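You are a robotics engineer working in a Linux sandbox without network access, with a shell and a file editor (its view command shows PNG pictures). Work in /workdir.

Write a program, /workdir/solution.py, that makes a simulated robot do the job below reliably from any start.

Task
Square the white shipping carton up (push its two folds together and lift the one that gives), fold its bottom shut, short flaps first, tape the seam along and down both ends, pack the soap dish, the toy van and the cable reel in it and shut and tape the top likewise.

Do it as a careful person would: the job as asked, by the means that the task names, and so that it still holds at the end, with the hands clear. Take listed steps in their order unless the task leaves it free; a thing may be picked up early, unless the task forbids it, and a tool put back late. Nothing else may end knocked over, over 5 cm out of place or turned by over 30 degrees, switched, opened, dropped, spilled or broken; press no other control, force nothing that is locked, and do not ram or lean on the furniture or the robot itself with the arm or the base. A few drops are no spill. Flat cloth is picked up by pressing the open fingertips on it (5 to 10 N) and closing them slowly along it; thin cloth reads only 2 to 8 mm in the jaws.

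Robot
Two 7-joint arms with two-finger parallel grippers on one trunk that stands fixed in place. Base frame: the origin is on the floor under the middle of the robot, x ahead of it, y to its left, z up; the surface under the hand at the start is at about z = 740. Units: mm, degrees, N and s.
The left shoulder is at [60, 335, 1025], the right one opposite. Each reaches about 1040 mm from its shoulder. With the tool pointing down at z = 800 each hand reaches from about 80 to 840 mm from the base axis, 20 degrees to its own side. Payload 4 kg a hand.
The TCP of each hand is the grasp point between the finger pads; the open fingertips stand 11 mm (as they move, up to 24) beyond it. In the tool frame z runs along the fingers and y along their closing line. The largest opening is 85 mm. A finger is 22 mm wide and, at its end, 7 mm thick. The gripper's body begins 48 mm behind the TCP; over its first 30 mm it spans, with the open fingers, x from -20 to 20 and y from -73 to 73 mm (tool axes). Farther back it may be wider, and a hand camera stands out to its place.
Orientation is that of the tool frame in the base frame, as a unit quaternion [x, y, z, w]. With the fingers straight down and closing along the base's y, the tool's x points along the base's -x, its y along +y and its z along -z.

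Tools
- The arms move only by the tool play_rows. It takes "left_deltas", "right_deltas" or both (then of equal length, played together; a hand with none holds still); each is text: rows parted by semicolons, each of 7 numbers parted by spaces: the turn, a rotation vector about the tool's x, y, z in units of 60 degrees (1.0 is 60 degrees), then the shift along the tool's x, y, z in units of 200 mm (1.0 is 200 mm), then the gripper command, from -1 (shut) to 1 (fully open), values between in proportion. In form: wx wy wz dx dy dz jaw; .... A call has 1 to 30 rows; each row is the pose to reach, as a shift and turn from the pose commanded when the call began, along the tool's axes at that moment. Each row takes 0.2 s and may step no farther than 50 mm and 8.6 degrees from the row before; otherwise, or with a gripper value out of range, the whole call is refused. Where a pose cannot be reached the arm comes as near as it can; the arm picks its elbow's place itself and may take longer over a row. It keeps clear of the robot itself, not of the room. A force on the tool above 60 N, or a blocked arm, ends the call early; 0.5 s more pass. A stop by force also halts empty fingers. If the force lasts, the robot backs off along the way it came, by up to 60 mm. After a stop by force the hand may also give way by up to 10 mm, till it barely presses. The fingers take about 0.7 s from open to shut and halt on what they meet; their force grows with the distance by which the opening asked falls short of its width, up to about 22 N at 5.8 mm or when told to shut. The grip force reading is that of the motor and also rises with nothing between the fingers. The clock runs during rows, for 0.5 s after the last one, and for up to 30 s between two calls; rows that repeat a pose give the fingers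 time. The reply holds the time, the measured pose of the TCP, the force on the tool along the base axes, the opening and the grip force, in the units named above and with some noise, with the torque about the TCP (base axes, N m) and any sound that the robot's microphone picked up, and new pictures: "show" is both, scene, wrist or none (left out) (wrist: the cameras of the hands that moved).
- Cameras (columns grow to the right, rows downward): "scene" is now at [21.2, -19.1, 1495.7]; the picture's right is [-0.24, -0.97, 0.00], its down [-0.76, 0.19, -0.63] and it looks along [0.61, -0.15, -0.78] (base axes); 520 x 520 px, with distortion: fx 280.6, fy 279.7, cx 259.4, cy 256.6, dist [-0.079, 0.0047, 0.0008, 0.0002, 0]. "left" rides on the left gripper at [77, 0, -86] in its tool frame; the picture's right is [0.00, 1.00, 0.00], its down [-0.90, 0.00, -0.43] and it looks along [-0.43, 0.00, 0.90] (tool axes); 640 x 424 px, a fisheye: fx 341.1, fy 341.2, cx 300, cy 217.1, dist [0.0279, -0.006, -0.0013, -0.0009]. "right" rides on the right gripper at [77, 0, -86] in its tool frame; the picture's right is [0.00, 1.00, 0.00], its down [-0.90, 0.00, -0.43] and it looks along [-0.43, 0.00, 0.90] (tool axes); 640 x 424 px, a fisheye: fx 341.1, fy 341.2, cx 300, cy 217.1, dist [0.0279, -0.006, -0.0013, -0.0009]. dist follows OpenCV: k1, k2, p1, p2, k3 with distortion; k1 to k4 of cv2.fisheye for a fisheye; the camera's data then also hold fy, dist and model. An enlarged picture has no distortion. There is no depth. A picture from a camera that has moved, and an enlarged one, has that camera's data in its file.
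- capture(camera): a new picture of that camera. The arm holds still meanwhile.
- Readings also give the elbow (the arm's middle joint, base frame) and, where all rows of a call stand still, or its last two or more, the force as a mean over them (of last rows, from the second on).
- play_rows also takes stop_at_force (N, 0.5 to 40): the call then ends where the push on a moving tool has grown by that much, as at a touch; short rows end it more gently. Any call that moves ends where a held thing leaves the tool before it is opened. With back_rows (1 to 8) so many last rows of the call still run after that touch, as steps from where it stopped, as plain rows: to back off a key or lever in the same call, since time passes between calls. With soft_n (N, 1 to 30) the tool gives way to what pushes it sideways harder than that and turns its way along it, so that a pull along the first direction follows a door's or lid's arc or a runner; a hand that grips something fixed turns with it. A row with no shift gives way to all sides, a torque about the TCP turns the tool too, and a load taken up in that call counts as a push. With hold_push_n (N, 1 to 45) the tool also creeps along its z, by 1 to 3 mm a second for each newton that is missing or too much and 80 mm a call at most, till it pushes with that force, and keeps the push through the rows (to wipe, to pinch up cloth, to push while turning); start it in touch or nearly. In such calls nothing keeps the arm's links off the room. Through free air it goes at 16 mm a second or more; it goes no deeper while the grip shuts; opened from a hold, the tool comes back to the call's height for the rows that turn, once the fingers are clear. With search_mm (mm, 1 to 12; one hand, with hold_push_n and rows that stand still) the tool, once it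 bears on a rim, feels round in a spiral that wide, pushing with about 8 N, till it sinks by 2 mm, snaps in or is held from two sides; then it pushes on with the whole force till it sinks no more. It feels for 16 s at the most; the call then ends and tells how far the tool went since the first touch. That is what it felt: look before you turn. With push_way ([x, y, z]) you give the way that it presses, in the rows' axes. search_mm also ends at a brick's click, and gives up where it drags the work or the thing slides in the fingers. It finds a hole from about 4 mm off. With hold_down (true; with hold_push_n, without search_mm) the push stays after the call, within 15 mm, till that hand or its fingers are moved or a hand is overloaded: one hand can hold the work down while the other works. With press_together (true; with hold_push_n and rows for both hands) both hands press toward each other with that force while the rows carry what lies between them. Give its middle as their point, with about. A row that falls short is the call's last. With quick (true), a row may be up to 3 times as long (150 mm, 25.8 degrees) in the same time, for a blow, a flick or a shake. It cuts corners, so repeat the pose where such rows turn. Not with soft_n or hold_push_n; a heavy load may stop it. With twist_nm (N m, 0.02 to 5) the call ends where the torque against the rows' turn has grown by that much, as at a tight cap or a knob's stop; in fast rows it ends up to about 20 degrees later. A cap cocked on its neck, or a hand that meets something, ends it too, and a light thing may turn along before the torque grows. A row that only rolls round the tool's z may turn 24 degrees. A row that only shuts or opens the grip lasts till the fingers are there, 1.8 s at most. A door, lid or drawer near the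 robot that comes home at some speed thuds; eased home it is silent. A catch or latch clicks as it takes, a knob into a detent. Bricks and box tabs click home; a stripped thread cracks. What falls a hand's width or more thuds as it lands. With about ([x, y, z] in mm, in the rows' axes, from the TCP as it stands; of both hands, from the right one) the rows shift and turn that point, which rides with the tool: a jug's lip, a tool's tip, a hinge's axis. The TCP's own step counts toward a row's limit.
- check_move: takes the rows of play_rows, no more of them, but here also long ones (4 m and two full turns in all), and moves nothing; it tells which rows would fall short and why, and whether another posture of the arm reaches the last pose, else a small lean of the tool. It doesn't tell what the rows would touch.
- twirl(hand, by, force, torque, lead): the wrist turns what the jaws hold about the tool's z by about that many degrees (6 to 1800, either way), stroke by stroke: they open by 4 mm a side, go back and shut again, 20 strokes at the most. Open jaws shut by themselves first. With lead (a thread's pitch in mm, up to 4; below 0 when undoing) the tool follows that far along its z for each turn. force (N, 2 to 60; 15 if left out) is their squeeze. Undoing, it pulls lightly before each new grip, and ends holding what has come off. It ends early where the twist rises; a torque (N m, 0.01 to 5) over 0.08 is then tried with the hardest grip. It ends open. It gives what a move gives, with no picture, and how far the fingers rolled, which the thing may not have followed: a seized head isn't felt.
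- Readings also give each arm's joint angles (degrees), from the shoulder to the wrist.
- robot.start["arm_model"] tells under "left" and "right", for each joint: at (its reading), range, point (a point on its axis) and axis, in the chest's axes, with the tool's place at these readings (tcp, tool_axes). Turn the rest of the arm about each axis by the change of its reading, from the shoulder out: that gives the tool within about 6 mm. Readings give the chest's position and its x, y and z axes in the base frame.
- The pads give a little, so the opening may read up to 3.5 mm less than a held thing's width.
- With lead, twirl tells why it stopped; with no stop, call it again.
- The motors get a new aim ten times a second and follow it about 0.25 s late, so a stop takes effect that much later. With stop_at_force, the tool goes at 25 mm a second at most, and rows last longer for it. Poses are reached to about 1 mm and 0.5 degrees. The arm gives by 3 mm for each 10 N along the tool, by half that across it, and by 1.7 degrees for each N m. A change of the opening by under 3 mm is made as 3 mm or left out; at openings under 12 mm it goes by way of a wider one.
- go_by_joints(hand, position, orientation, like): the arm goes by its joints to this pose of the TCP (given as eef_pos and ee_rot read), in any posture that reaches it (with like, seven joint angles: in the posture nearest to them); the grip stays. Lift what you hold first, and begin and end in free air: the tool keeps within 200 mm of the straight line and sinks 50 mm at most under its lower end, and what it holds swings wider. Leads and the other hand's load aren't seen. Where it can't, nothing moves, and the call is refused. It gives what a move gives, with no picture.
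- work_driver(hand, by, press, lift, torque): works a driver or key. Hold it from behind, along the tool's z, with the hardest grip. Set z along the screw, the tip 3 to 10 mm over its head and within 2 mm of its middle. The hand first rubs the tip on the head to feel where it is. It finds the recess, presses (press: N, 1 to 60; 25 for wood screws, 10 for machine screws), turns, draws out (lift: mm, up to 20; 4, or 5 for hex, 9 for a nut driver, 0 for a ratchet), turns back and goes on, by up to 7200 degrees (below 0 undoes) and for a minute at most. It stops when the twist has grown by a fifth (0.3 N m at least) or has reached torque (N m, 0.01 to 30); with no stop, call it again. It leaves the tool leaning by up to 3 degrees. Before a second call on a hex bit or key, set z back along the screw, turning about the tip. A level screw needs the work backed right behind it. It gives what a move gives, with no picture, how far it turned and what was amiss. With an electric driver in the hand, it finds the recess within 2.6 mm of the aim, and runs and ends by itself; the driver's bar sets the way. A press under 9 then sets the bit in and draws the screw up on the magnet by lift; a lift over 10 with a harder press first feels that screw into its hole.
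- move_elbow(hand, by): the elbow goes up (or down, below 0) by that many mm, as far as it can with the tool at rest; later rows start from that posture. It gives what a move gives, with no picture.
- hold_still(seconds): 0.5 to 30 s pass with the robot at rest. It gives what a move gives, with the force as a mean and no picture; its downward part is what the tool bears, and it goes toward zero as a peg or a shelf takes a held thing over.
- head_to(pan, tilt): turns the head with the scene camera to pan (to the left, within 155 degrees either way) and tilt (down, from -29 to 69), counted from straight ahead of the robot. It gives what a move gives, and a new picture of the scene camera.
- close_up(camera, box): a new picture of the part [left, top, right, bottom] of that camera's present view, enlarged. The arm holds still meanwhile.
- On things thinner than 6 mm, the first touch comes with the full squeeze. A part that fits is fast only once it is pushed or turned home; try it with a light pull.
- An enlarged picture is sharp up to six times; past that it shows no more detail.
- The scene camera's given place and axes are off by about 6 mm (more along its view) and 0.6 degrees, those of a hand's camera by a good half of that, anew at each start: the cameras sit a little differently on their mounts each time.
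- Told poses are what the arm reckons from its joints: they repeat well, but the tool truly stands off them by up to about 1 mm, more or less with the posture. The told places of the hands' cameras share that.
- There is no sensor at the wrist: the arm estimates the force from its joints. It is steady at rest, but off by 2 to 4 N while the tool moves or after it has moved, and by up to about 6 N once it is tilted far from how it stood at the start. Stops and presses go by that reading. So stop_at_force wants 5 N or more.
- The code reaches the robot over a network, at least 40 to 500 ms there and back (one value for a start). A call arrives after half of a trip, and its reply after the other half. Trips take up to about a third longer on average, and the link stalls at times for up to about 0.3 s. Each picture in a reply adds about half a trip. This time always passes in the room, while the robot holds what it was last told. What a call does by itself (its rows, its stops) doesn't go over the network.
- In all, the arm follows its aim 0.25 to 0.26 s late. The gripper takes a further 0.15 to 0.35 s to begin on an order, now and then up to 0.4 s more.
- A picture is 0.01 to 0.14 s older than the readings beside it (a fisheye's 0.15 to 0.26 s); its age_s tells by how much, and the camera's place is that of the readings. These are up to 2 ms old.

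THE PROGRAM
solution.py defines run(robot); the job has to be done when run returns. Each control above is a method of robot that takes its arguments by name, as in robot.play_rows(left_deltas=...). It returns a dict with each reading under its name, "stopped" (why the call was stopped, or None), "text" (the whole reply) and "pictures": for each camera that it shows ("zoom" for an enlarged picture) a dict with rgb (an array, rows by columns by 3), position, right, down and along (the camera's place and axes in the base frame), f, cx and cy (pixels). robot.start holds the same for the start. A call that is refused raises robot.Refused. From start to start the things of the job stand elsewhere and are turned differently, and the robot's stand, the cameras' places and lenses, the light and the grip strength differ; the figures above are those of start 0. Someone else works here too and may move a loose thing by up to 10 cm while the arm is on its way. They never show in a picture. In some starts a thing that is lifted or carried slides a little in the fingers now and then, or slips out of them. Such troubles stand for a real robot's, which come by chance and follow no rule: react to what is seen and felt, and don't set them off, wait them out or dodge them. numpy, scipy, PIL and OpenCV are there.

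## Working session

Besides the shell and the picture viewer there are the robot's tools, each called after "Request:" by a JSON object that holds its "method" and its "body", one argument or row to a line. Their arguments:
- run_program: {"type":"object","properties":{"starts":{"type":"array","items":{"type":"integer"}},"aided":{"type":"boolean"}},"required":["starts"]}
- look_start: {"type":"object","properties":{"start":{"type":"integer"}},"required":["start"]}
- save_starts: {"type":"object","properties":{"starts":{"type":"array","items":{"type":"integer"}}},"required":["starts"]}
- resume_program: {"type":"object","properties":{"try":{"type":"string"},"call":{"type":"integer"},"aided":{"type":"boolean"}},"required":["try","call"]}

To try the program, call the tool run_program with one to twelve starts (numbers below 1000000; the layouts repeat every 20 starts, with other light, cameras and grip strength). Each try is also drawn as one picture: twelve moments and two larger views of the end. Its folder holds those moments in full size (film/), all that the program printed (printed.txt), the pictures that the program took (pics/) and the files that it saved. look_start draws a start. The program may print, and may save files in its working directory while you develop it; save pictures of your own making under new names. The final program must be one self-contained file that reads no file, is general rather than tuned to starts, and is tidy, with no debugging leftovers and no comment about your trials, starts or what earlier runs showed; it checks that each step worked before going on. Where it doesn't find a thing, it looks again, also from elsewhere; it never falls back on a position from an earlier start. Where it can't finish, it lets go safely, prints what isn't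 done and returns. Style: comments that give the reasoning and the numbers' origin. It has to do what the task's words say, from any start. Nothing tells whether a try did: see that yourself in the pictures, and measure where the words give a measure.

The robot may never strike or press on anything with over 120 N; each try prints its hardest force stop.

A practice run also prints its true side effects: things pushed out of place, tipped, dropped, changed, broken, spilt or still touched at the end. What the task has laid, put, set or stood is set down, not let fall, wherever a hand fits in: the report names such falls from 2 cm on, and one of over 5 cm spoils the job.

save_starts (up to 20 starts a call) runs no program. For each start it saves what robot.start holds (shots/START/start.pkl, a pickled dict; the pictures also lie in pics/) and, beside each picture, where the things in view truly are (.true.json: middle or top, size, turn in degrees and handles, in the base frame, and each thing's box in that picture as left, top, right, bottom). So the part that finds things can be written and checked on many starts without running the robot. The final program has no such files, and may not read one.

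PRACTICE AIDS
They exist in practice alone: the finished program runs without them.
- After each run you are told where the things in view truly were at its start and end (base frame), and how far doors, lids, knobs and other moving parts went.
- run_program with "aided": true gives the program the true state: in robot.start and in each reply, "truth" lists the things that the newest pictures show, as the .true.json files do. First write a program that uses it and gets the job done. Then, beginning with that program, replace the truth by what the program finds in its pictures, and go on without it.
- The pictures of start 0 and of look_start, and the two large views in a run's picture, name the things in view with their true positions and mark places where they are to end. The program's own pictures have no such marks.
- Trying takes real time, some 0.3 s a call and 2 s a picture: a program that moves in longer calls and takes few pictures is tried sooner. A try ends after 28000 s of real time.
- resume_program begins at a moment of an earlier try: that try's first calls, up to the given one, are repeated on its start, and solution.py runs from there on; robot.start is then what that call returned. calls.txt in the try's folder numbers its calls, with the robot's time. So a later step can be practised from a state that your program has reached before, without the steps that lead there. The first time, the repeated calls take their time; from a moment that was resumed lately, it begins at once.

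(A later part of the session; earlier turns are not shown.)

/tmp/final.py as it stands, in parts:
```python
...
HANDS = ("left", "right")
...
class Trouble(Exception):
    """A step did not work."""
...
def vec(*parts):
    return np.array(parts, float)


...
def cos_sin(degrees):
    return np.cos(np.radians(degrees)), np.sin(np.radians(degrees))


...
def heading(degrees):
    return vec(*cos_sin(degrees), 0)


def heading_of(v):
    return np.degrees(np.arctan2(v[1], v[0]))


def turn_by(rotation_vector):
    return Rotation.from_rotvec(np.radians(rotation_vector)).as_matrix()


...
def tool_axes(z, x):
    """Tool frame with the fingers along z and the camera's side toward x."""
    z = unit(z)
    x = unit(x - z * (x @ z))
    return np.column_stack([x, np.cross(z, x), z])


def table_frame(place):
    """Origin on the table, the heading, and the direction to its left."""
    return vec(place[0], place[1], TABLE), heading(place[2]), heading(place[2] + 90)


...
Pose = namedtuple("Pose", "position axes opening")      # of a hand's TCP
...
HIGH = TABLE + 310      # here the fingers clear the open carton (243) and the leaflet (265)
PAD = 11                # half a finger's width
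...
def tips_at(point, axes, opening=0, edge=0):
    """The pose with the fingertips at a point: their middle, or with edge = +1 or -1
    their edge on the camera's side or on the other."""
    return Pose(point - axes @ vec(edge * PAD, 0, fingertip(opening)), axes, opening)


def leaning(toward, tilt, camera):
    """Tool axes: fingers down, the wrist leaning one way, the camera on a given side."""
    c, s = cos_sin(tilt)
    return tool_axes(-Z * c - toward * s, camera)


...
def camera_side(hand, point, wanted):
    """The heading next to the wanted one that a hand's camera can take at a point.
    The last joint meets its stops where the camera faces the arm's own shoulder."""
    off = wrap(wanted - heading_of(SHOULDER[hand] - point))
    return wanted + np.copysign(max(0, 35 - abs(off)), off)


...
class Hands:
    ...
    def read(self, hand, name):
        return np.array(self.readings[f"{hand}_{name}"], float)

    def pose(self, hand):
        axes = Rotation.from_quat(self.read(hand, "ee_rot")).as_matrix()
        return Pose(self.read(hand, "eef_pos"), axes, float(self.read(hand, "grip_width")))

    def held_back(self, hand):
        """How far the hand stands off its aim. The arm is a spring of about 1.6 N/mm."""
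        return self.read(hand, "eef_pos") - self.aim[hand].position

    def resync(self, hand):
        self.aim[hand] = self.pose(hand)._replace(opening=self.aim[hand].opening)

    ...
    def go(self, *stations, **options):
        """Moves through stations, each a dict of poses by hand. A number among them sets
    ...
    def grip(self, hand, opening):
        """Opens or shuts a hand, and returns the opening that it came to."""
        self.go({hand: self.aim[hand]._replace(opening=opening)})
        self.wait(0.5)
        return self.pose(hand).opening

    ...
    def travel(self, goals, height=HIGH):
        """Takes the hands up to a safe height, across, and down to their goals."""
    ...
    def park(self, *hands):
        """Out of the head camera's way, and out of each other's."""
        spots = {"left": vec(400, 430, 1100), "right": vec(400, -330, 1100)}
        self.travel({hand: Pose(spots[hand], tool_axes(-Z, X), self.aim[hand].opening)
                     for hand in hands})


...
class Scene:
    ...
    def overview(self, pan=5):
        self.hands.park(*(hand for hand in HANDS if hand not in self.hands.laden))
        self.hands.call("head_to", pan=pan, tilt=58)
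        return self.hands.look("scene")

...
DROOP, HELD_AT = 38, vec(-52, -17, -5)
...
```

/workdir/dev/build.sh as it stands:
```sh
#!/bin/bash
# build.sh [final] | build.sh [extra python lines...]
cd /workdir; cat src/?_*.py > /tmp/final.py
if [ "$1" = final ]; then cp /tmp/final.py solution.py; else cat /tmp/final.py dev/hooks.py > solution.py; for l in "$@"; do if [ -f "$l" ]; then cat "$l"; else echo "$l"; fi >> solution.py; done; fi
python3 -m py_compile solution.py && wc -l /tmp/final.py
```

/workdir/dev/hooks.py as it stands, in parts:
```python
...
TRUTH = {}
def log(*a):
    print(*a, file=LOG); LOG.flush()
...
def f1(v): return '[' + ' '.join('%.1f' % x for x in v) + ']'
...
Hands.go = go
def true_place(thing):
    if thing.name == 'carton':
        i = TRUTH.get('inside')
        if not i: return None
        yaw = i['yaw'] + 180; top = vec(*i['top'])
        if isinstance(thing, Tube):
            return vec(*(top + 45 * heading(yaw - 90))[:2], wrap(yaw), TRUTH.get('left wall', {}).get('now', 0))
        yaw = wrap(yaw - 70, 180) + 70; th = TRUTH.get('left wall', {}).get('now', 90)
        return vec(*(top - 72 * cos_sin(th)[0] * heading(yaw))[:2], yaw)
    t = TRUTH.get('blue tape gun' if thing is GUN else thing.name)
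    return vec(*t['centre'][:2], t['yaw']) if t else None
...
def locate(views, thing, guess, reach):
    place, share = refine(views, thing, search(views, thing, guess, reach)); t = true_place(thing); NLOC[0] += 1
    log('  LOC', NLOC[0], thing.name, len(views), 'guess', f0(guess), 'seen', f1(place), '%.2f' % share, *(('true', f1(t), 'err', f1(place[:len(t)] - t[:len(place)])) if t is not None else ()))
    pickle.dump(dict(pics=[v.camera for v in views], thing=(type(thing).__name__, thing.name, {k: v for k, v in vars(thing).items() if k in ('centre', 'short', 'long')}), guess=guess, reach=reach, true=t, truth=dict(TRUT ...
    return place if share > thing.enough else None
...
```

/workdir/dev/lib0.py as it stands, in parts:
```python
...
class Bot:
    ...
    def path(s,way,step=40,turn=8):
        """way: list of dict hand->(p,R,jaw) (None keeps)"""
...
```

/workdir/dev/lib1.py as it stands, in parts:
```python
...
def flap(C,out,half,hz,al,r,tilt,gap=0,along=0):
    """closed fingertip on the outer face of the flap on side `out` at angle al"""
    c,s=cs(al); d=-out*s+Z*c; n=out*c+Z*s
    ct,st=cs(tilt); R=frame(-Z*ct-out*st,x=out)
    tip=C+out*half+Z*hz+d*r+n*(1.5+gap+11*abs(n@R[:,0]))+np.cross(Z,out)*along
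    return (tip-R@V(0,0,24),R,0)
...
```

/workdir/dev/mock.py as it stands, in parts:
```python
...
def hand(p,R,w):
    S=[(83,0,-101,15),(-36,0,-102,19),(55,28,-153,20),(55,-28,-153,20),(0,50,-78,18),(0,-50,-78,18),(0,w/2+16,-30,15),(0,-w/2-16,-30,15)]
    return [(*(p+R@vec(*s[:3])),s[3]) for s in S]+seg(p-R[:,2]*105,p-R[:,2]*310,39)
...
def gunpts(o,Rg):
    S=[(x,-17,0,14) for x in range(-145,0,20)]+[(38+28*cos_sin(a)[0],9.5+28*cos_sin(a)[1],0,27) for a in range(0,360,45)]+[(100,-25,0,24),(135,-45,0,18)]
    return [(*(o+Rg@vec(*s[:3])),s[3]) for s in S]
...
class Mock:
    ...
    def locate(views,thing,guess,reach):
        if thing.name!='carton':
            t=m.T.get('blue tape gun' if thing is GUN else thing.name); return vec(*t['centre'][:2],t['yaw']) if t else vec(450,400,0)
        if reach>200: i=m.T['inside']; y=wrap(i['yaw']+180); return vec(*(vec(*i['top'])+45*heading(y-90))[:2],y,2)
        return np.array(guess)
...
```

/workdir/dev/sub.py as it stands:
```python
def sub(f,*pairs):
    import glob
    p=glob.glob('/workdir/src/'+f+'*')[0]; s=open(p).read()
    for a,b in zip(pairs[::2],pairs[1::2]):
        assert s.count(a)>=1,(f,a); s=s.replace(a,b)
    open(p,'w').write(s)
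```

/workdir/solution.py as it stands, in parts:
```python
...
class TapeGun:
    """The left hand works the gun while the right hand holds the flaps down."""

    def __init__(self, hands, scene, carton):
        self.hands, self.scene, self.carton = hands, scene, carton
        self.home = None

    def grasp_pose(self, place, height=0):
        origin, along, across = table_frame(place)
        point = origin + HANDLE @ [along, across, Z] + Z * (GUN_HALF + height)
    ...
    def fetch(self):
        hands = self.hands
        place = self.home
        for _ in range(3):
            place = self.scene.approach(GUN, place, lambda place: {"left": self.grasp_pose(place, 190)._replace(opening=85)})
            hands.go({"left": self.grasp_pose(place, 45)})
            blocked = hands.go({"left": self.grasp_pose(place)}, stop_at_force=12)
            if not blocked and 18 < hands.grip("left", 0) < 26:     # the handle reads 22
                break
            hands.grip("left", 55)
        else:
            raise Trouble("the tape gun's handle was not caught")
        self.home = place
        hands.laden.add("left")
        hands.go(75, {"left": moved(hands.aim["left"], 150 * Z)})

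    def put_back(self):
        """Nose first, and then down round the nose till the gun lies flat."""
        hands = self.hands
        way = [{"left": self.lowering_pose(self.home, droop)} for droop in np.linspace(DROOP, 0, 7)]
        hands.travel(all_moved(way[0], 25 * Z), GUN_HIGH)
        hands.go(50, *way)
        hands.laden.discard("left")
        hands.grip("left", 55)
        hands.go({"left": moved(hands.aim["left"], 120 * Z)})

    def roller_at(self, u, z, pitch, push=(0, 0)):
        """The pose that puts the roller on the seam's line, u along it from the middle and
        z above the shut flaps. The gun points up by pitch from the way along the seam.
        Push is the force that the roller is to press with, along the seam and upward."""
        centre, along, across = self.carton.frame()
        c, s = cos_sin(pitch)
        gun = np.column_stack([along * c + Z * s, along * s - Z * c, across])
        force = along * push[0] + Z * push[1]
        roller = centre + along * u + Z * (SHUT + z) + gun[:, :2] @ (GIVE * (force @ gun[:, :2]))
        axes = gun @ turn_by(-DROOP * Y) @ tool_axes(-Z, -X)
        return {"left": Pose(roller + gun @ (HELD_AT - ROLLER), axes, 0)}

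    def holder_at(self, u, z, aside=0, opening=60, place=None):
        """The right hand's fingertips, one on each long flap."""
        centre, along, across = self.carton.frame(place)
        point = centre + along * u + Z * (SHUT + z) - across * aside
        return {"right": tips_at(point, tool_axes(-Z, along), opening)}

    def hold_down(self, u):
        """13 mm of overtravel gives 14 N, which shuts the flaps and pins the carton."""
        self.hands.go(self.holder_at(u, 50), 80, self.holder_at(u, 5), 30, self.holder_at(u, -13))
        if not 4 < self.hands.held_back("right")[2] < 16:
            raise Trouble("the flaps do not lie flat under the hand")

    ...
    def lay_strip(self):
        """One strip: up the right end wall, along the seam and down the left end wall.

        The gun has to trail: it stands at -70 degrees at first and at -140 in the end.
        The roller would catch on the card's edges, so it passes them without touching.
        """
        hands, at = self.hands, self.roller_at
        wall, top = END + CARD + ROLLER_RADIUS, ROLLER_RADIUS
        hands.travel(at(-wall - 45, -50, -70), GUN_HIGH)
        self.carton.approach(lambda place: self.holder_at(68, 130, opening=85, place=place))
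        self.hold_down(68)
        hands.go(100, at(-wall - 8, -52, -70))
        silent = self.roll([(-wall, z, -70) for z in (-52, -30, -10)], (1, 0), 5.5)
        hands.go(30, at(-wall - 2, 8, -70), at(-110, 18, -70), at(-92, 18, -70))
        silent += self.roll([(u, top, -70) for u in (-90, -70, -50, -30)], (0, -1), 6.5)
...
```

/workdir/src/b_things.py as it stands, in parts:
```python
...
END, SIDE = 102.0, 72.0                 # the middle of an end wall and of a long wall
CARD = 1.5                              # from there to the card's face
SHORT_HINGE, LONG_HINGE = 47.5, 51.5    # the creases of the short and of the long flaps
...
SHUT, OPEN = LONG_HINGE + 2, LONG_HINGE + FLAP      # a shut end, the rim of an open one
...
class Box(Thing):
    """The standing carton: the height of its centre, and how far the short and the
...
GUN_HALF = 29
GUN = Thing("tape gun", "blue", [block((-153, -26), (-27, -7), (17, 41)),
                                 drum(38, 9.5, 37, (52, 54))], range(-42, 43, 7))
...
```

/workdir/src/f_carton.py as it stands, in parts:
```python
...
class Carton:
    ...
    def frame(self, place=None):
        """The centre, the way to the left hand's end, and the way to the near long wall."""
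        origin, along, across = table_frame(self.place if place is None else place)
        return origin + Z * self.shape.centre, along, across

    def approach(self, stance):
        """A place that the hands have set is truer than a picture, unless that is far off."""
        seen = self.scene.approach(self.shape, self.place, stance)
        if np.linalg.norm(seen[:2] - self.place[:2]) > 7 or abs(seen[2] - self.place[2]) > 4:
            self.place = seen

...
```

View /tmp/m.png

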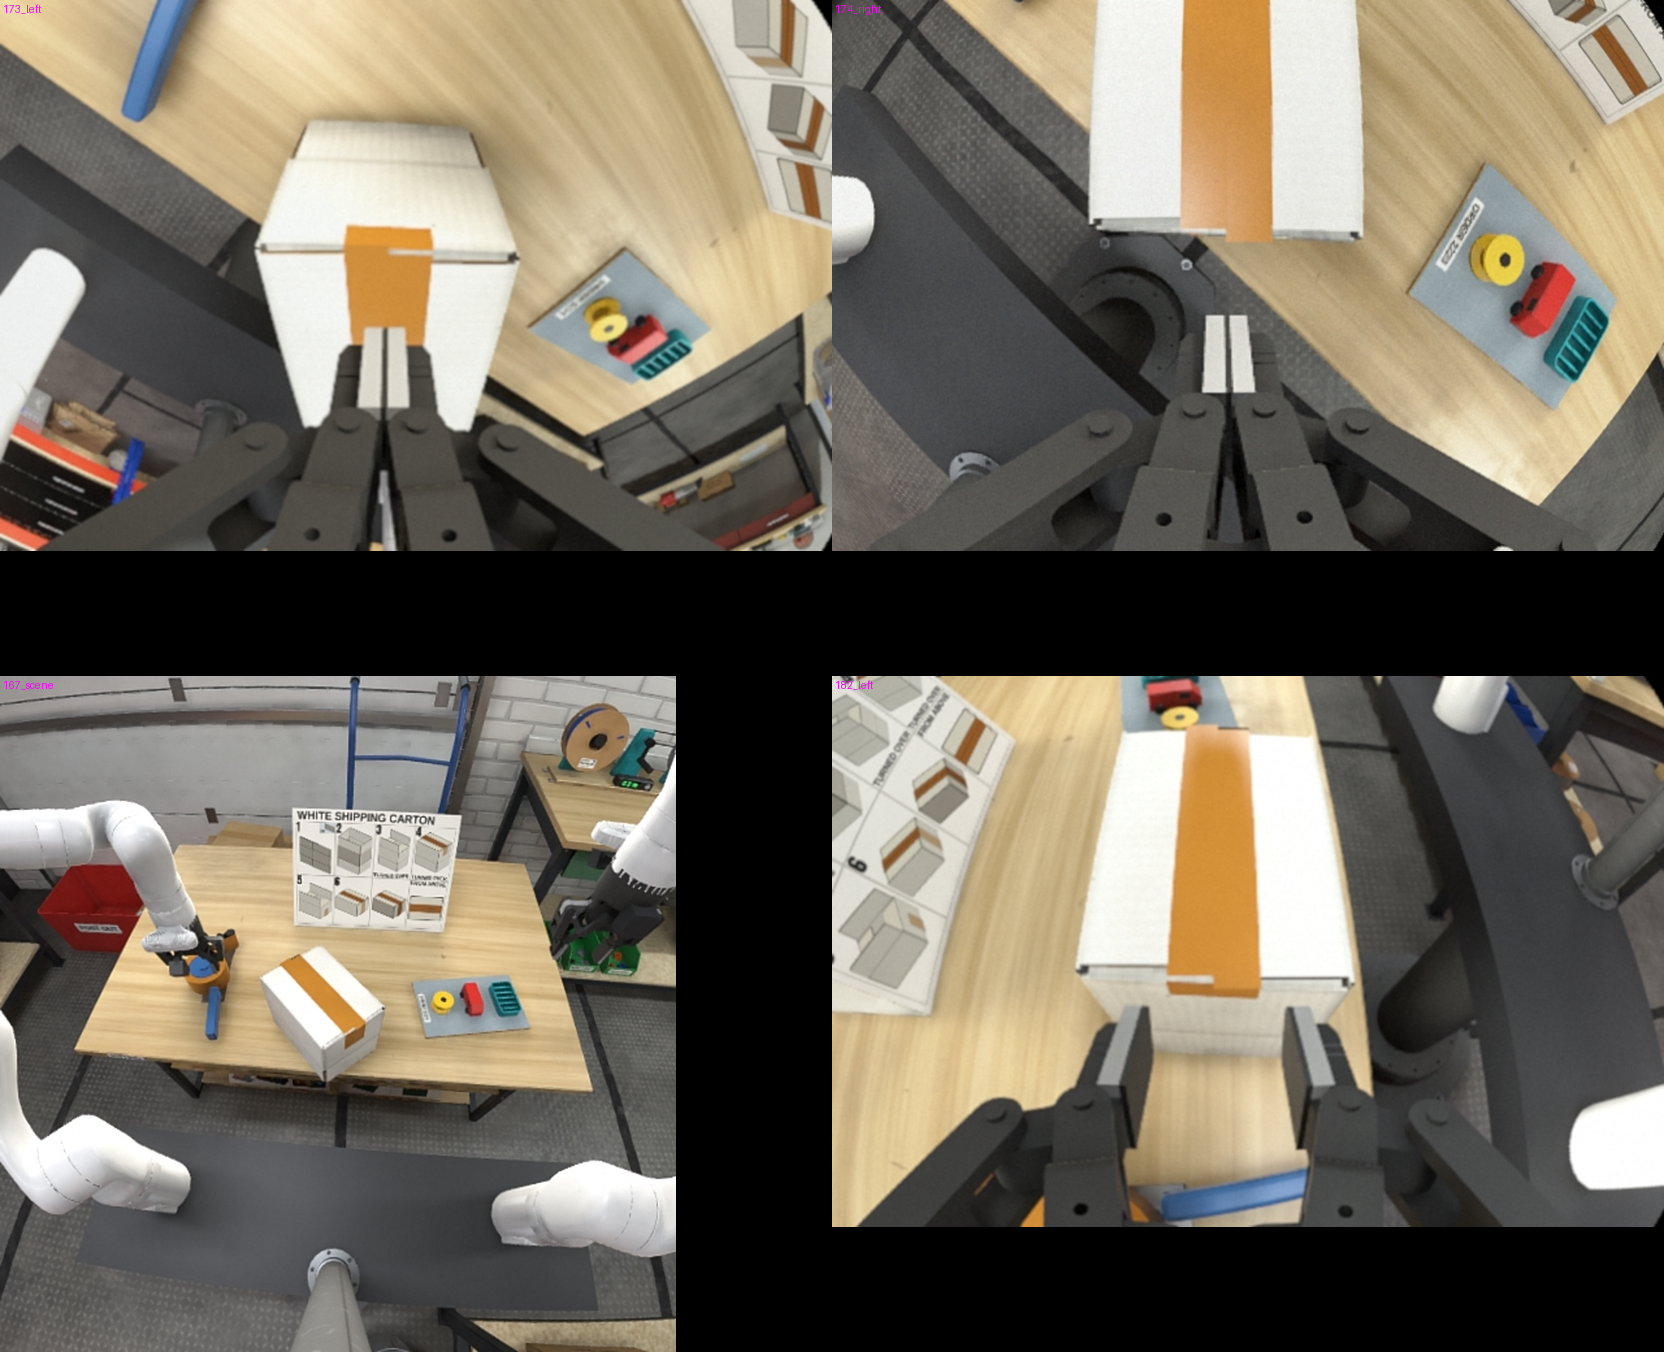

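```bash
cd /workdir
cat > src/g_tape.py <<'E'
# ---------------------------------------------------------------- taping

ROLLER = vec(141.5, -50.5, 0)   # its axle, in the gun's frame
ROLLER_RADIUS = 12
HANDLE = vec(-40, -17, 3)       # where the fingers close, just behind the roll
# Held there, the gun can turn nose down in the jaws till its handle rests against the hand.
# It is worked like that: it is steady, and it keeps the wrist away from the shoulder.
SEATED, SEATED_AT = 38, vec(-52, -17, -5)
GUN_HIGH = HIGH + 120           # the drooping nose hangs that far under the fingertips
# How far the held gun gives at its roller, in mm/N: along the handle, and across it.
GIVE = vec(1 / 1.5, 1 / 0.38)
# A face of the carton: the way to press on it (along the seam, upward), the force, and the
# step in mm by which to feel for it. Tape takes from 4 N on; 8 N on a wall open the jaws.
Face = namedtuple("Face", "way force step")
FIRST_WALL, SEAM, LAST_WALL = Face(vec(1, 0), 5.2, 2), Face(vec(0, -1), 6.5, 1.5), Face(vec(-1, 0), 5.2, 2)


def hand_on_gun(droop):
    """The TCP and the tool's axes in the gun's frame, at a droop of its nose."""
    share = np.clip(droop / SEATED, 0, 1)
    return HANDLE + share * (SEATED_AT - HANDLE), turn_by(-droop * Y) @ tool_axes(-Z, -X)


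class HeldGun(Thing):
    """The gun in a hand. Its place is (x, y, droop, z), with x, y and z counted from where
    that droop would put it: they take up the camera's error and any slide in the jaws."""

    def __init__(self, hand):
        super().__init__(GUN.name, GUN.colour, GUN.shape, range(-24, 31, 6))
        self.hand = hand

    def points(self, points, droop):
        tcp, axes = hand_on_gun(droop)
        return self.hand.position + (points - tcp) @ axes @ self.hand.axes.T

    def solids(self, place):
        return [self.points(solid - GUN_HALF * Z, place[2]) + place[[0, 1, 3]] for solid in self.shape]


class TapeGun:
    """The left hand works the gun while the right hand holds the flaps down."""

    # Above the carton and side-on to the head, with the gun's nose toward the right hand.
    SHOWN = Pose(vec(380, 120, 1150), tool_axes(-Z, heading(105)), 0)

    def __init__(self, hands, scene, carton):
        self.hands, self.scene, self.carton = hands, scene, carton
        self.home, self.droop = None, 0
        self.felt = vec(0, 0)   # how much farther the carton is felt: along the seam, along the gun

    # ------------------------------------------------------------ taking it, putting it back

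    def grasp_pose(self, place, height=0, opening=55, droop=0):
        """The upright hand on the gun. With a droop, only its nose is on the table."""
        origin, along, across = table_frame(place)
        nose = vec(150, 0, -GUN_HALF)
        from_nose = turn_by(droop * Y) @ (hand_on_gun(droop)[0] - nose)
        point = origin + (from_nose + (nose[0], 0, height)) @ [along, across, Z]
        return {"left": Pose(point, tool_axes(-Z, -along), opening)}

    def fetch(self):
        hands = self.hands
        place = self.home
        for _ in range(3):
            place = self.scene.approach(GUN, place, lambda place: self.grasp_pose(place, 190, 85))
            hands.go(self.grasp_pose(place, 45))
            blocked = hands.go(self.grasp_pose(place), stop_at_force=12)
            if not blocked and 18 < hands.grip("left", 0) < 26:     # the handle reads 22
                break
            hands.grip("left", 55)
        else:
            raise Trouble("the tape gun's handle was not caught")
        self.home = place
        hands.laden.add("left")
        hands.go(75, self.grasp_pose(place, 150, 0))

    def seat(self):
        """A weak grip lets the gun droop by its own weight. Else the right hand presses on
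        the roll's side till the handle meets the left hand."""
        hands, held, nose = self.hands, HeldGun(self.SHOWN), -self.SHOWN.axes[:, 0]

        def finger(droop, gap=0):
            point = held.points(vec(75, 9.5, 28 + gap), droop)
            return {"right": tips_at(point, leaning(nose, 30, nose))}

        for force in (6, 8, 10, None):
            hands.travel({"left": self.SHOWN}, GUN_HIGH)
            seen = locate(self.scene.overview(), held, vec(0, 0, 20, 0), 30)
            if seen is None:
                raise Trouble("the tape gun is not to be seen in the hand")
            self.droop = seen[2]
            if self.droop > SEATED - 5:
                return
            if force:
                hands.travel(finger(self.droop, 30), self.SHOWN.position[2] + 60)
                hands.go(*(finger(droop) for droop in np.linspace(self.droop, SEATED + 8, 8)),
                         stop_at_force=force)
                hands.go(finger(SEATED, 50))
        raise Trouble("the tape gun does not settle in the hand")

    def put_back(self):
        """Nose first, and then down round the nose till the gun lies flat."""
        hands = self.hands
        hands.travel(self.grasp_pose(self.home, 25, 0, self.droop), GUN_HIGH)
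        hands.go(50, *(self.grasp_pose(self.home, 0, 0, droop) for droop in np.linspace(self.droop, 0, 7)))
        hands.laden.discard("left")
        hands.grip("left", 55)
        hands.go(self.grasp_pose(self.home, 120))

    # ------------------------------------------------------------ laying tape

    def roller_at(self, u, z, pitch, push=(0, 0)):
        """The pose that puts the roller on the seam's line, u along it from the middle and
        z above the shut flaps. The gun points up by pitch from the way along the seam.
        Push is the force that the roller is to press with, along the seam and upward."""
        centre, along, across = self.carton.frame()
        c, s = cos_sin(pitch)
        gun = np.column_stack([along * c + Z * s, along * s - Z * c, across])
        force = along * push[0] + Z * push[1]
        roller = (centre + along * (u + self.felt[0]) + Z * (SHUT + z) + gun[:, 0] * self.felt[1]
                  + gun[:, :2] @ (GIVE * (force @ gun[:, :2])))
        tcp, axes = hand_on_gun(self.droop)
        return {"left": Pose(roller + gun @ (tcp - ROLLER), gun @ axes, 0)}

    def holder_at(self, u, z, aside=0, opening=70, place=None):
        """The right hand's fingertips, one on each long flap."""
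        centre, along, across = self.carton.frame(place)
        point = centre + along * u + Z * (SHUT + z) - across * aside
        return {"right": tips_at(point, tool_axes(-Z, along), opening)}

    def hold_down(self, u):
        """13 mm of overtravel gives 15 N, which shuts the flaps and pins the carton."""
        self.hands.go(self.holder_at(u, 50, opening=60), 80, self.holder_at(u, 5, opening=60),
                      30, self.holder_at(u, -13, opening=60))
        if not 4 < self.hands.held_back("right")[2] < 16:
            raise Trouble("the flaps do not lie flat under the hand")

    def roll(self, face, spots, free=None):
        """Rolls over spots 20 mm apart, and returns how many of them stayed silent.

        Tape comes off the roll with a rip at each. Till that is heard the roller goes in
        step by step, but to no more than 2.5 N over its force. Free is the force reading out
        of touch; without it the roller starts 8 mm out of touch and feels for the face.
        """
        hands, silent = self.hands, 0
        way = face.way @ [self.carton.frame()[1], Z]
        deeper = face.step * face.way * (1, -1)
        if free is None:
            self.free = hands.read("left", "force")
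            self.felt = self.felt - 6 * deeper
        for spot in spots:
            hands.heard = ""
            for steps in range(16):
                hands.go(30, self.roller_at(*spot, face.way * face.force))
                if "rip" in hands.heard:
                    self.felt = self.felt + deeper * (steps > 0)
                    break
                if (self.free - hands.read("left", "force")) @ way > face.force + 2.5:
                    self.felt = self.felt - deeper * min(steps, 2)
                    silent += 1
                    break
                self.felt = self.felt + deeper
            else:
                raise Trouble("the roller does not meet the carton")
        return silent

    def lay_strip(self):
        """One strip: up the right end wall, along the seam and down the left end wall.

        The gun's handle keeps away from the holding hand: it stands at -80 degrees at first
        and at -140 in the end. The roller would catch on the card's edges, so it passes
        them without touching.
        """
        hands, at, carton = self.hands, self.roller_at, self.carton
        wall, top = END + CARD + ROLLER_RADIUS, ROLLER_RADIUS
        self.felt = vec(0, 0)
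        hands.travel(at(-wall - 22, 60, -82), GUN_HIGH)
        carton.place = self.scene.approach(carton.shape, carton.place, lambda place: self.holder_at(
            68, 130, opening=85, place=place))
        self.hold_down(68)
        hands.go(100, at(-wall - 18, 60, -82), at(-wall - 18, -50, -80))
        silent = [self.roll(FIRST_WALL, [(-wall, z, -80) for z in (-50, -30, -11)])]
        hands.go(30, at(-wall - 4, -11, -80), at(-wall - 4, 14, -80), at(-110, 26, -75), at(-90, 26, -70))
        silent.append(self.roll(SEAM, [(u, top, -70) for u in (-90, -70, -50, -30)]))
        # The tape now holds the flaps. The right hand goes round the gun, to its other side.
        hands.go(60, self.holder_at(68, 10), 200, self.holder_at(68, 60),
                 self.holder_at(68, 60, 135), self.holder_at(-70, 60, 135))
        silent[1] += self.roll(SEAM, [(u, top, -74 - 0.6 * (u + 20)) for u in range(-10, 71, 20)], True)
        hands.go(self.holder_at(-70, 60))
        self.hold_down(-70)
        silent[1] += self.roll(SEAM, [(90, top, -130)], True)
        hands.go(40, at(98, 20, -135), at(wall, 20, -140), at(wall + 12, 5, -140), at(wall + 12, -13, -140))
        silent.append(self.roll(LAST_WALL, [(wall, z, -140) for z in (-13, -31, -50)]))
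        # Raising the handle brings the blade down on the tape.
        hands.heard = ""
        for pitch in (-132, -126, -121, -116, -111):
            hands.go(30, at(wall, -52, pitch, (-3, 0)))
            if "snap" in hands.heard:
                break
        hands.go(60, at(wall + 35, -52, -125), 150, at(wall + 45, 70, -115))
        hands.go(60, self.holder_at(-70, 10), 200, self.holder_at(-70, 80))
        return silent

    def tape(self):
        self.hands.park("right")
        self.fetch()
        self.seat()
        print("silent", self.lay_strip())
        self.carton.shape = Box(self.carton.shape.centre, 90, 90)
        self.hands.park("right")
        self.put_back()


E
python3 - <<'E'
import sys; sys.path.insert(0,'/workdir/dev')
from sub import sub
sub('d','''            for hand in batch[0]:
                self.resync(hand)
''','''            for hand in HANDS:      # a stop makes the measured poses the commanded ones
                self.resync(hand)
''','''if hand not in self.laden and (np.linalg.norm(self.held_back(hand)) > 2 or askew > 1):''','''if np.linalg.norm(self.held_back(hand)) > 2.5 or askew > 1.5:''')
sub('f','''            for hand, out, tilt in zip(HANDS, (across, -across), (25, 15)):
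                axes, normal = leaning(out, tilt, across), Z * s - out * c
                point = centre + out * (SIDE + 55 * s) + Z * (LONG_HINGE + 55 * c)
                stand_off = CARD + gap + PAD * abs(normal @ axes[:, 0])
''','''            for hand, out, tilt in zip(HANDS, (-across, across), (15 * c, 25)):
                camera = camera_side(hand, centre + out * SIDE, heading_of(across))
                axes, normal = leaning(out, tilt, heading(camera)), Z * s - out * c
                point = centre + out * (SIDE + 55 * s) + Z * (LONG_HINGE + 55 * c)
                stand_off = CARD + gap + abs(normal @ axes[:, :2]) @ (PAD, 7)
''')
sub('i','''                ("make room", lambda: self.hands.park("left")),
''','''                ("make room", lambda: self.hands.park("left")),
''')
E
cat dev/mock.py | head -120
```

```text
"""kinematic mock: python errors, joint limits, clearances. usage: mock.py start..."""
import sys,re,pickle,collections; sys.path.insert(0,'/workdir/dev')
import lib0; from lay import truth
import numpy as np, glob
src=''.join(open(f).read() for f in sorted(glob.glob('/workdir/src/?_*.py')))
exec(src.replace('raise Trouble(f"{control}','raise  Trouble(f"{control}').replace('raise Trouble(','str('))
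np.set_printoptions(precision=0,suppress=True,linewidth=200)
def seg(a,b,r,n=8): return [(*(a+(b-a)*t),r) for t in np.linspace(0,1,n)]
def hand(p,R,w):
    S=[(83,0,-101,15),(-36,0,-102,19),(55,28,-153,20),(55,-28,-153,20),(0,50,-78,18),(0,-50,-78,18),(0,w/2+16,-30,15),(0,-w/2-16,-30,15)]
    return [(*(p+R@vec(*s[:3])),s[3]) for s in S]+seg(p-R[:,2]*105,p-R[:,2]*310,39)
def fingers(p,R,w): return [(*(p+R@vec(0,s*(w/2+5),z)),9) for s in(-1,1) for z in (fingertip(w)-9,-5)]
def gunpts(o,Rg):
    S=[(x,-17,0,14) for x in range(-145,0,20)]+[(38+28*cos_sin(a)[0],9.5+28*cos_sin(a)[1],0,27) for a in range(0,360,45)]+[(100,-25,0,24),(135,-45,0,18)]
    return [(*(o+Rg@vec(*s[:3])),s[3]) for s in S]
def dist(A,B):
    A=np.array(A);B=np.array(B); return (np.linalg.norm(A[:,None,:3]-B[None,:,:3],axis=2)-A[:,None,3]-B[None,:,3]).min()
def quad(A,o,e1,e2):
    A=np.array(A); d=A[:,:3]-o; a=np.clip(d@e1/(e1@e1),0,1); b=np.clip(d@e2/(e2@e2),0,1)
    return (np.linalg.norm(d-a[:,None]*e1-b[:,None]*e2,axis=1)-A[:,3]).min()
class Mock:
    class Refused(Exception): pass
    def __init__(s,n):
        s.start=pickle.load(open(f'/workdir/shots/{n}/start.pkl','rb')); s.T={**truth((n+20)%40),**truth(n)}
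        s.arm={h:lib0.Arm(s.start,h) for h in HANDS}; s.q={h:s.arm[h].q0.copy() for h in HANDS}
        s.cmd={h:(np.array(s.start[h+'_eef_pos']),Rotation.from_quat(s.start[h+'_ee_rot']).as_matrix(),85) for h in HANDS}
        s.t=0; s.calls=0; s.worst={}; s.step=''; s.job=None; s.pts={h:s.arm[h].fk(s.q[h])[2] for h in HANDS}
    def reply(s,text=''):
        s.calls+=1; r=dict(stopped=None,text=text,time=s.t,pictures=s.start['pictures'])
        for h in HANDS:
            p,R,w=s.cmd[h]; r.update({h+'_eef_pos':p,h+'_ee_rot':Rotation.from_matrix(R).as_quat(),h+'_grip_width':w or 22,h+'_force':[0,0,0],h+'_moment':[0,0,0],h+'_elbow':s.pts[h][3],h+'_joint angles':s.q[h]})
        return r
    def note(s,k,v,lim):
        if v<lim:
            f=sys._getframe(1); 
            while f.f_code.co_name not in('go',): f=f.f_back
            key=(s.step,k); 
            if v<s.worst.get(key,(999,))[0]: s.worst[key]=(round(v),f.f_back.f_code.co_name,f.f_back.f_lineno)
    def check(s):
        H={h:hand(*s.cmd[h]) for h in HANDS}; F={h:fingers(*s.cmd[h]) for h in HANDS}
        A={h:seg(s.pts[h][1],s.pts[h][3],48,10)+seg(s.pts[h][3],s.pts[h][5],44,8) for h in HANDS}; G=[]
        if 'left' in s.job.hands.laden and s.cmd['left'][0][2]>900:
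            p,R,_=s.cmd['left']; Rg=R@(turn_by(-DROOP*Y)@tool_axes(-Z,-X)).T; G=gunpts(p-Rg@HELD_AT,Rg)
        s.note('armarm',dist(H['left']+A['left']+G,H['right']+A['right']),25)
        if G: s.note('gun-fingers',dist(G,F['right']),15); s.note('gun-ownarm',dist(G,A['left']),15)
        l=s.T.get('carton leaflet'); al=H['left']+H['right']+F['left']+F['right']+G+A['left']+A['right']
        if l:
            d=heading(l['yaw']); n=np.cross(Z,d); n*=-np.sign(n[0]); c=vec(*l['centre'][:2],740)
            s.note('leaflet',min(quad(al,c-d*210+n*96*k,d*420,-n*96*k+Z*265) for k in(1,-1)),25)
        if 'left' not in s.job.hands.laden and 'tape' not in s.step:
            g=s.T.get('blue tape gun')
            if g: s.note('gun',dist(H['left']+F['left'],gunpts(vec(*g['centre']),turn_by(Z*g['yaw']))),12)
        s.note('table',min(a[2]-a[3] for a in H['left']+H['right'])-740,20)
        c=s.job.carton
        if isinstance(c.shape,Box) and 'turn' not in s.step and 'move' not in s.step:
            o,u,n=c.frame(); body=H['left']+H['right']; m=999
            for out,span,half,hinge,ang in((u,n*SIDE,END,SHORT_HINGE,c.shape.short),(n,u*END,SIDE,LONG_HINGE,c.shape.long)):
                for k in(1,-1):
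                    m=min(m,quad(body,o+k*out*half-span+Z*hinge,2*span,-Z*100)); cc,ss=cos_sin(ang)
                    if not('flaps' in s.step and (('short' in s.step)==(out is u))): m=min(m,quad(body,o+k*out*half-span+Z*hinge,2*span,70*(Z*cc-k*out*ss)))
            s.note('carton',m-2,6)
    def play_rows(s,**a):
        rows={h:[[float(v) for v in r.split()] for r in a[h+'_deltas'].split(';')] for h in HANDS if h+'_deltas' in a}
        base=dict(s.cmd); n=len(next(iter(rows.values()))); assert n<=30
        for i in range(n):
            for h in rows:
                r=np.array(rows[h][i]); p0,R0,_=base[h]; p=p0+R0@r[3:6]*200; R=R0@turn_by(r[:3]*60); pp,RR,_=s.cmd[h]
                assert np.linalg.norm(p-pp)<=50 and np.linalg.norm(turn_of(RR.T@R))<=8.6,(np.linalg.norm(p-pp),np.linalg.norm(turn_of(RR.T@R)))
                s.cmd[h]=(p,R,(r[6]+1)*42.5); q=s.q[h].copy(); q[2]+=np.clip(0.15*((-35 if h=='left' else -35)-q[2]),-4,4)*0
                s.q[h],e=s.arm[h].ik(p,R,q,it=25); s.pts[h]=s.arm[h].fk(s.q[h])[2]
                s.note('ik-'+h,-e,-3); s.note('wrist-'+h,np.linalg.norm(p-R[:,2]*310-SHOULDER[h]),258); s.note('j7-'+h,175-abs(s.q[h][6]),8)
            s.t+=.2; s.check()
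        s.t+=.7; r=s.reply('heard: rip snap')
        return r
    def hold_still(s,seconds): s.t+=seconds+.2; return s.reply()
    def capture(s,camera): s.t+=.3; return s.reply()
    def head_to(s,**a): s.t+=1; return s.reply()
def one(n):
    global locate
    m=Mock(n); job=m.job=Job(m); Carton.feel_table=lambda s,p:(0,0)
    def locate(views,thing,guess,reach):
        if thing.name!='carton':
            t=m.T.get('blue tape gun' if thing is GUN else thing.name); return vec(*t['centre'][:2],t['yaw']) if t else vec(450,400,0)
        if reach>200: i=m.T['inside']; y=wrap(i['yaw']+180); return vec(*(vec(*i['top'])+45*heading(y-90))[:2],y,2)
        return np.array(guess)
    o=[]
    for name,step in job.steps(): m.step=name; step()
    o.append(f'{n}: t={m.t:.0f} calls={m.calls} W={job.turning_place} T={job.taping_place} off={job.fold_offset}')
    return o[0],m.worst
if __name__=='__main__':
    from multiprocessing import Pool
    ns=[int(a) for a in sys.argv[1:]] or list(range(20)); agg=collections.defaultdict(list)
    for n,(o,w) in zip(ns,Pool(8).map(one,ns)):
        print(o)
        for k,v in w.items(): agg[k].append((v[0],n,*v[1:]))
    for k,v in agg.items(): print(k,len(v),sorted(v)[0])
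```

```bash
cd /workdir; python3 - <<'E'
import sys; sys.path.insert(0,'/workdir/dev')
from sub import sub
sub('g','''def roll(self, face, spots, free=None):''','''def roll(self, face, spots, landing=True):''',
'''        step by step, but to no more than 2.5 N over its force. Free is the force reading out
        of touch; without it the roller starts 8 mm out of touch and feels for the face.
''','''        step by step, but to no more than 2.5 N over its force. When it lands on a face,
        it begins six steps short.
''','''        if free is None:
''','''        if landing:
''','''range(-10, 71, 20)], True)''','''range(-10, 71, 20)], False)''','''[(90, top, -130)], True)''','''[(90, top, -130)], False)''',
'''        self.home, self.droop = None, 0
''','''        self.home, self.droop = None, 0
        self.free = None        # the force reading with the roller out of touch
''')
s=open('dev/mock.py').read()
s=s.replace("Rg=R@(turn_by(-DROOP*Y)@tool_axes(-Z,-X)).T; G=gunpts(p-Rg@HELD_AT,Rg)","Rg=R@hand_on_gun(38)[1].T; G=gunpts(p-Rg@SEATED_AT,Rg)")
s=s.replace("        if thing.name!='carton':\n","        if isinstance(thing,HeldGun): m.k=getattr(m,'k',0)+1; return vec(0,0,0 if m.k%2 else 38,0)\n        if thing.name!='carton':\n")
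open('dev/mock.py','w').write(s)
s=open('dev/hooks.py').read()
s=s.replace("def true_place(thing):\n","def true_place(thing):\n    if isinstance(thing, HeldGun):\n        t = TRUTH.get('blue tape gun'); log('  GUN', t and {k: t[k] for k in ('centre', 'yaw', 'tilt', 'handles') if k in t}, 'model centre', f1(thing.points(vec(0, 0, 0), 38)), f1(thing.points(vec(0, 0, 0), 0))); return None\n")
s=s.replace("if k in ('centre', 'short', 'long')})","if k in ('centre', 'short', 'long')})")
open('dev/hooks.py','w').write(s)
E
python3 dev/mock.py 0 2 6 12 2>&1 | tail -50
```

```text
('tape the seam (bottom)', 'gun-fingers') 4 (-13, 0, 'seat', 925)
('tape the seam (bottom)', 'armarm') 4 (-41, 6, 'lay_strip', 1010)
('tape the seam (bottom)', 'carton') 4 (-5, 0, 'hold_down', 962)
('turn it over', 'wrist-right') 3 (258, 0, 'quarter_turn', 727)
('spread the top flaps', 'ik-left') 4 (-26, 0, 'travel', 484)
('make room', 'ik-left') 4 (-30, 0, 'travel', 484)
('pack the soap dish', 'carton') 4 (-5, 0, 'grip', 460)
('pack the toy van', 'carton') 4 (-2, 0, 'set_down', 1102)
('pack the cable reel', 'j7-right') 1 (3, 0, 'travel', 484)
('pack the cable reel', 'ik-right') 2 (-452, 0, 'set_down', 1101)
('pack the cable reel', 'carton') 4 (5, 0, 'set_down', 1102)
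('fold the short flaps (top)', 'armarm') 4 (2, 0, 'fold_short_flaps', 770)
('tape the seam (top)', 'gun-fingers') 4 (-13, 0, 'seat', 925)
('tape the seam (top)', 'armarm') 4 (-28, 6, 'lay_strip', 1010)
('tape the seam (top)', 'carton') 4 (-5, 0, 'hold_down', 962)
('tape the seam (top)', 'ik-left') 4 (-499, 12, 'travel', 484)
('take the hands away', 'ik-left') 3 (-244, 2, 'travel', 484)
('square the carton', 'wrist-left') 1 (244, 2, 'open_up', 637)
('square the carton', 'ik-left') 1 (-6, 2, 'open_up', 627)
('square the carton', 'j7-left') 1 (3, 2, 'open_up', 624)
('square the carton', 'armarm') 3 (12, 6, 'open_up', 637)
('stand it bottom up', 'j7-right') 3 (3, 2, 'quarter_turn', 727)
('tape the seam (bottom)', 'j7-left') 3 (3, 2, 'travel', 484)
('tape the seam (bottom)', 'leaflet') 1 (-4, 2, 'travel', 484)
('tape the seam (bottom)', 'ik-left') 2 (-11, 2, 'put_back', 934)
('move it back', 'j7-left') 2 (4, 2, 'travel', 484)
('turn it over', 'leaflet') 2 (13, 12, 'squeeze', 687)
('tape the seam (top)', 'j7-left') 3 (3, 2, 'travel', 484)
('tape the seam (top)', 'gun-ownarm') 2 (-32, 2, 'travel', 484)
('tape the seam (top)', 'leaflet') 1 (-4, 2, 'travel', 484)
('take the hands away', 'j7-left') 3 (3, 2, 'travel', 484)
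('stand it bottom up', 'ik-right') 2 (-75, 12, 'turn', 737)
('turn it over', 'j7-right') 2 (3, 6, 'quarter_turn', 727)
('turn it over', 'ik-right') 2 (-165, 12, 'turn', 737)
('spread the top flaps', 'j7-right') 2 (3, 12, 'travel', 484)
('pack the soap dish', 'j7-right') 1 (3, 6, 'set_down', 1101)
('pack the toy van', 'j7-right') 1 (7, 6, 'set_down', 1102)
('fold the short flaps (bottom)', 'ik-right') 1 (-62, 12, 'travel', 484)
('fold the short flaps (bottom)', 'j7-right') 1 (3, 12, 'travel', 484)
('move it to the taping place (bottom)', 'j7-right') 1 (3, 12, 'travel', 484)
('move it to the taping place (bottom)', 'ik-right') 1 (-108, 12, 'shift', 699)
('fold the long flaps (bottom)', 'ik-right') 1 (-808, 12, 'travel', 484)
('fold the long flaps (bottom)', 'j7-right') 1 (3, 12, 'travel', 484)
('tape the seam (bottom)', 'ik-right') 1 (-797, 12, 'travel', 484)
('tape the seam (bottom)', 'j7-right') 1 (3, 12, 'travel', 484)
('move it back', 'ik-right') 1 (-129, 12, 'shift', 699)
('move it back', 'j7-right') 1 (3, 12, 'travel', 484)
('spread the top flaps', 'ik-right') 1 (-161, 12, 'travel', 484)
('tape the seam (top)', 'ik-right') 1 (-81, 12, 'travel', 484)
('take the hands away', 'ik-right') 1 (-81, 12, 'travel', 484)
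```

```bash
cd /workdir; dev/build.sh
```

```text
1176 /tmp/final.py
```

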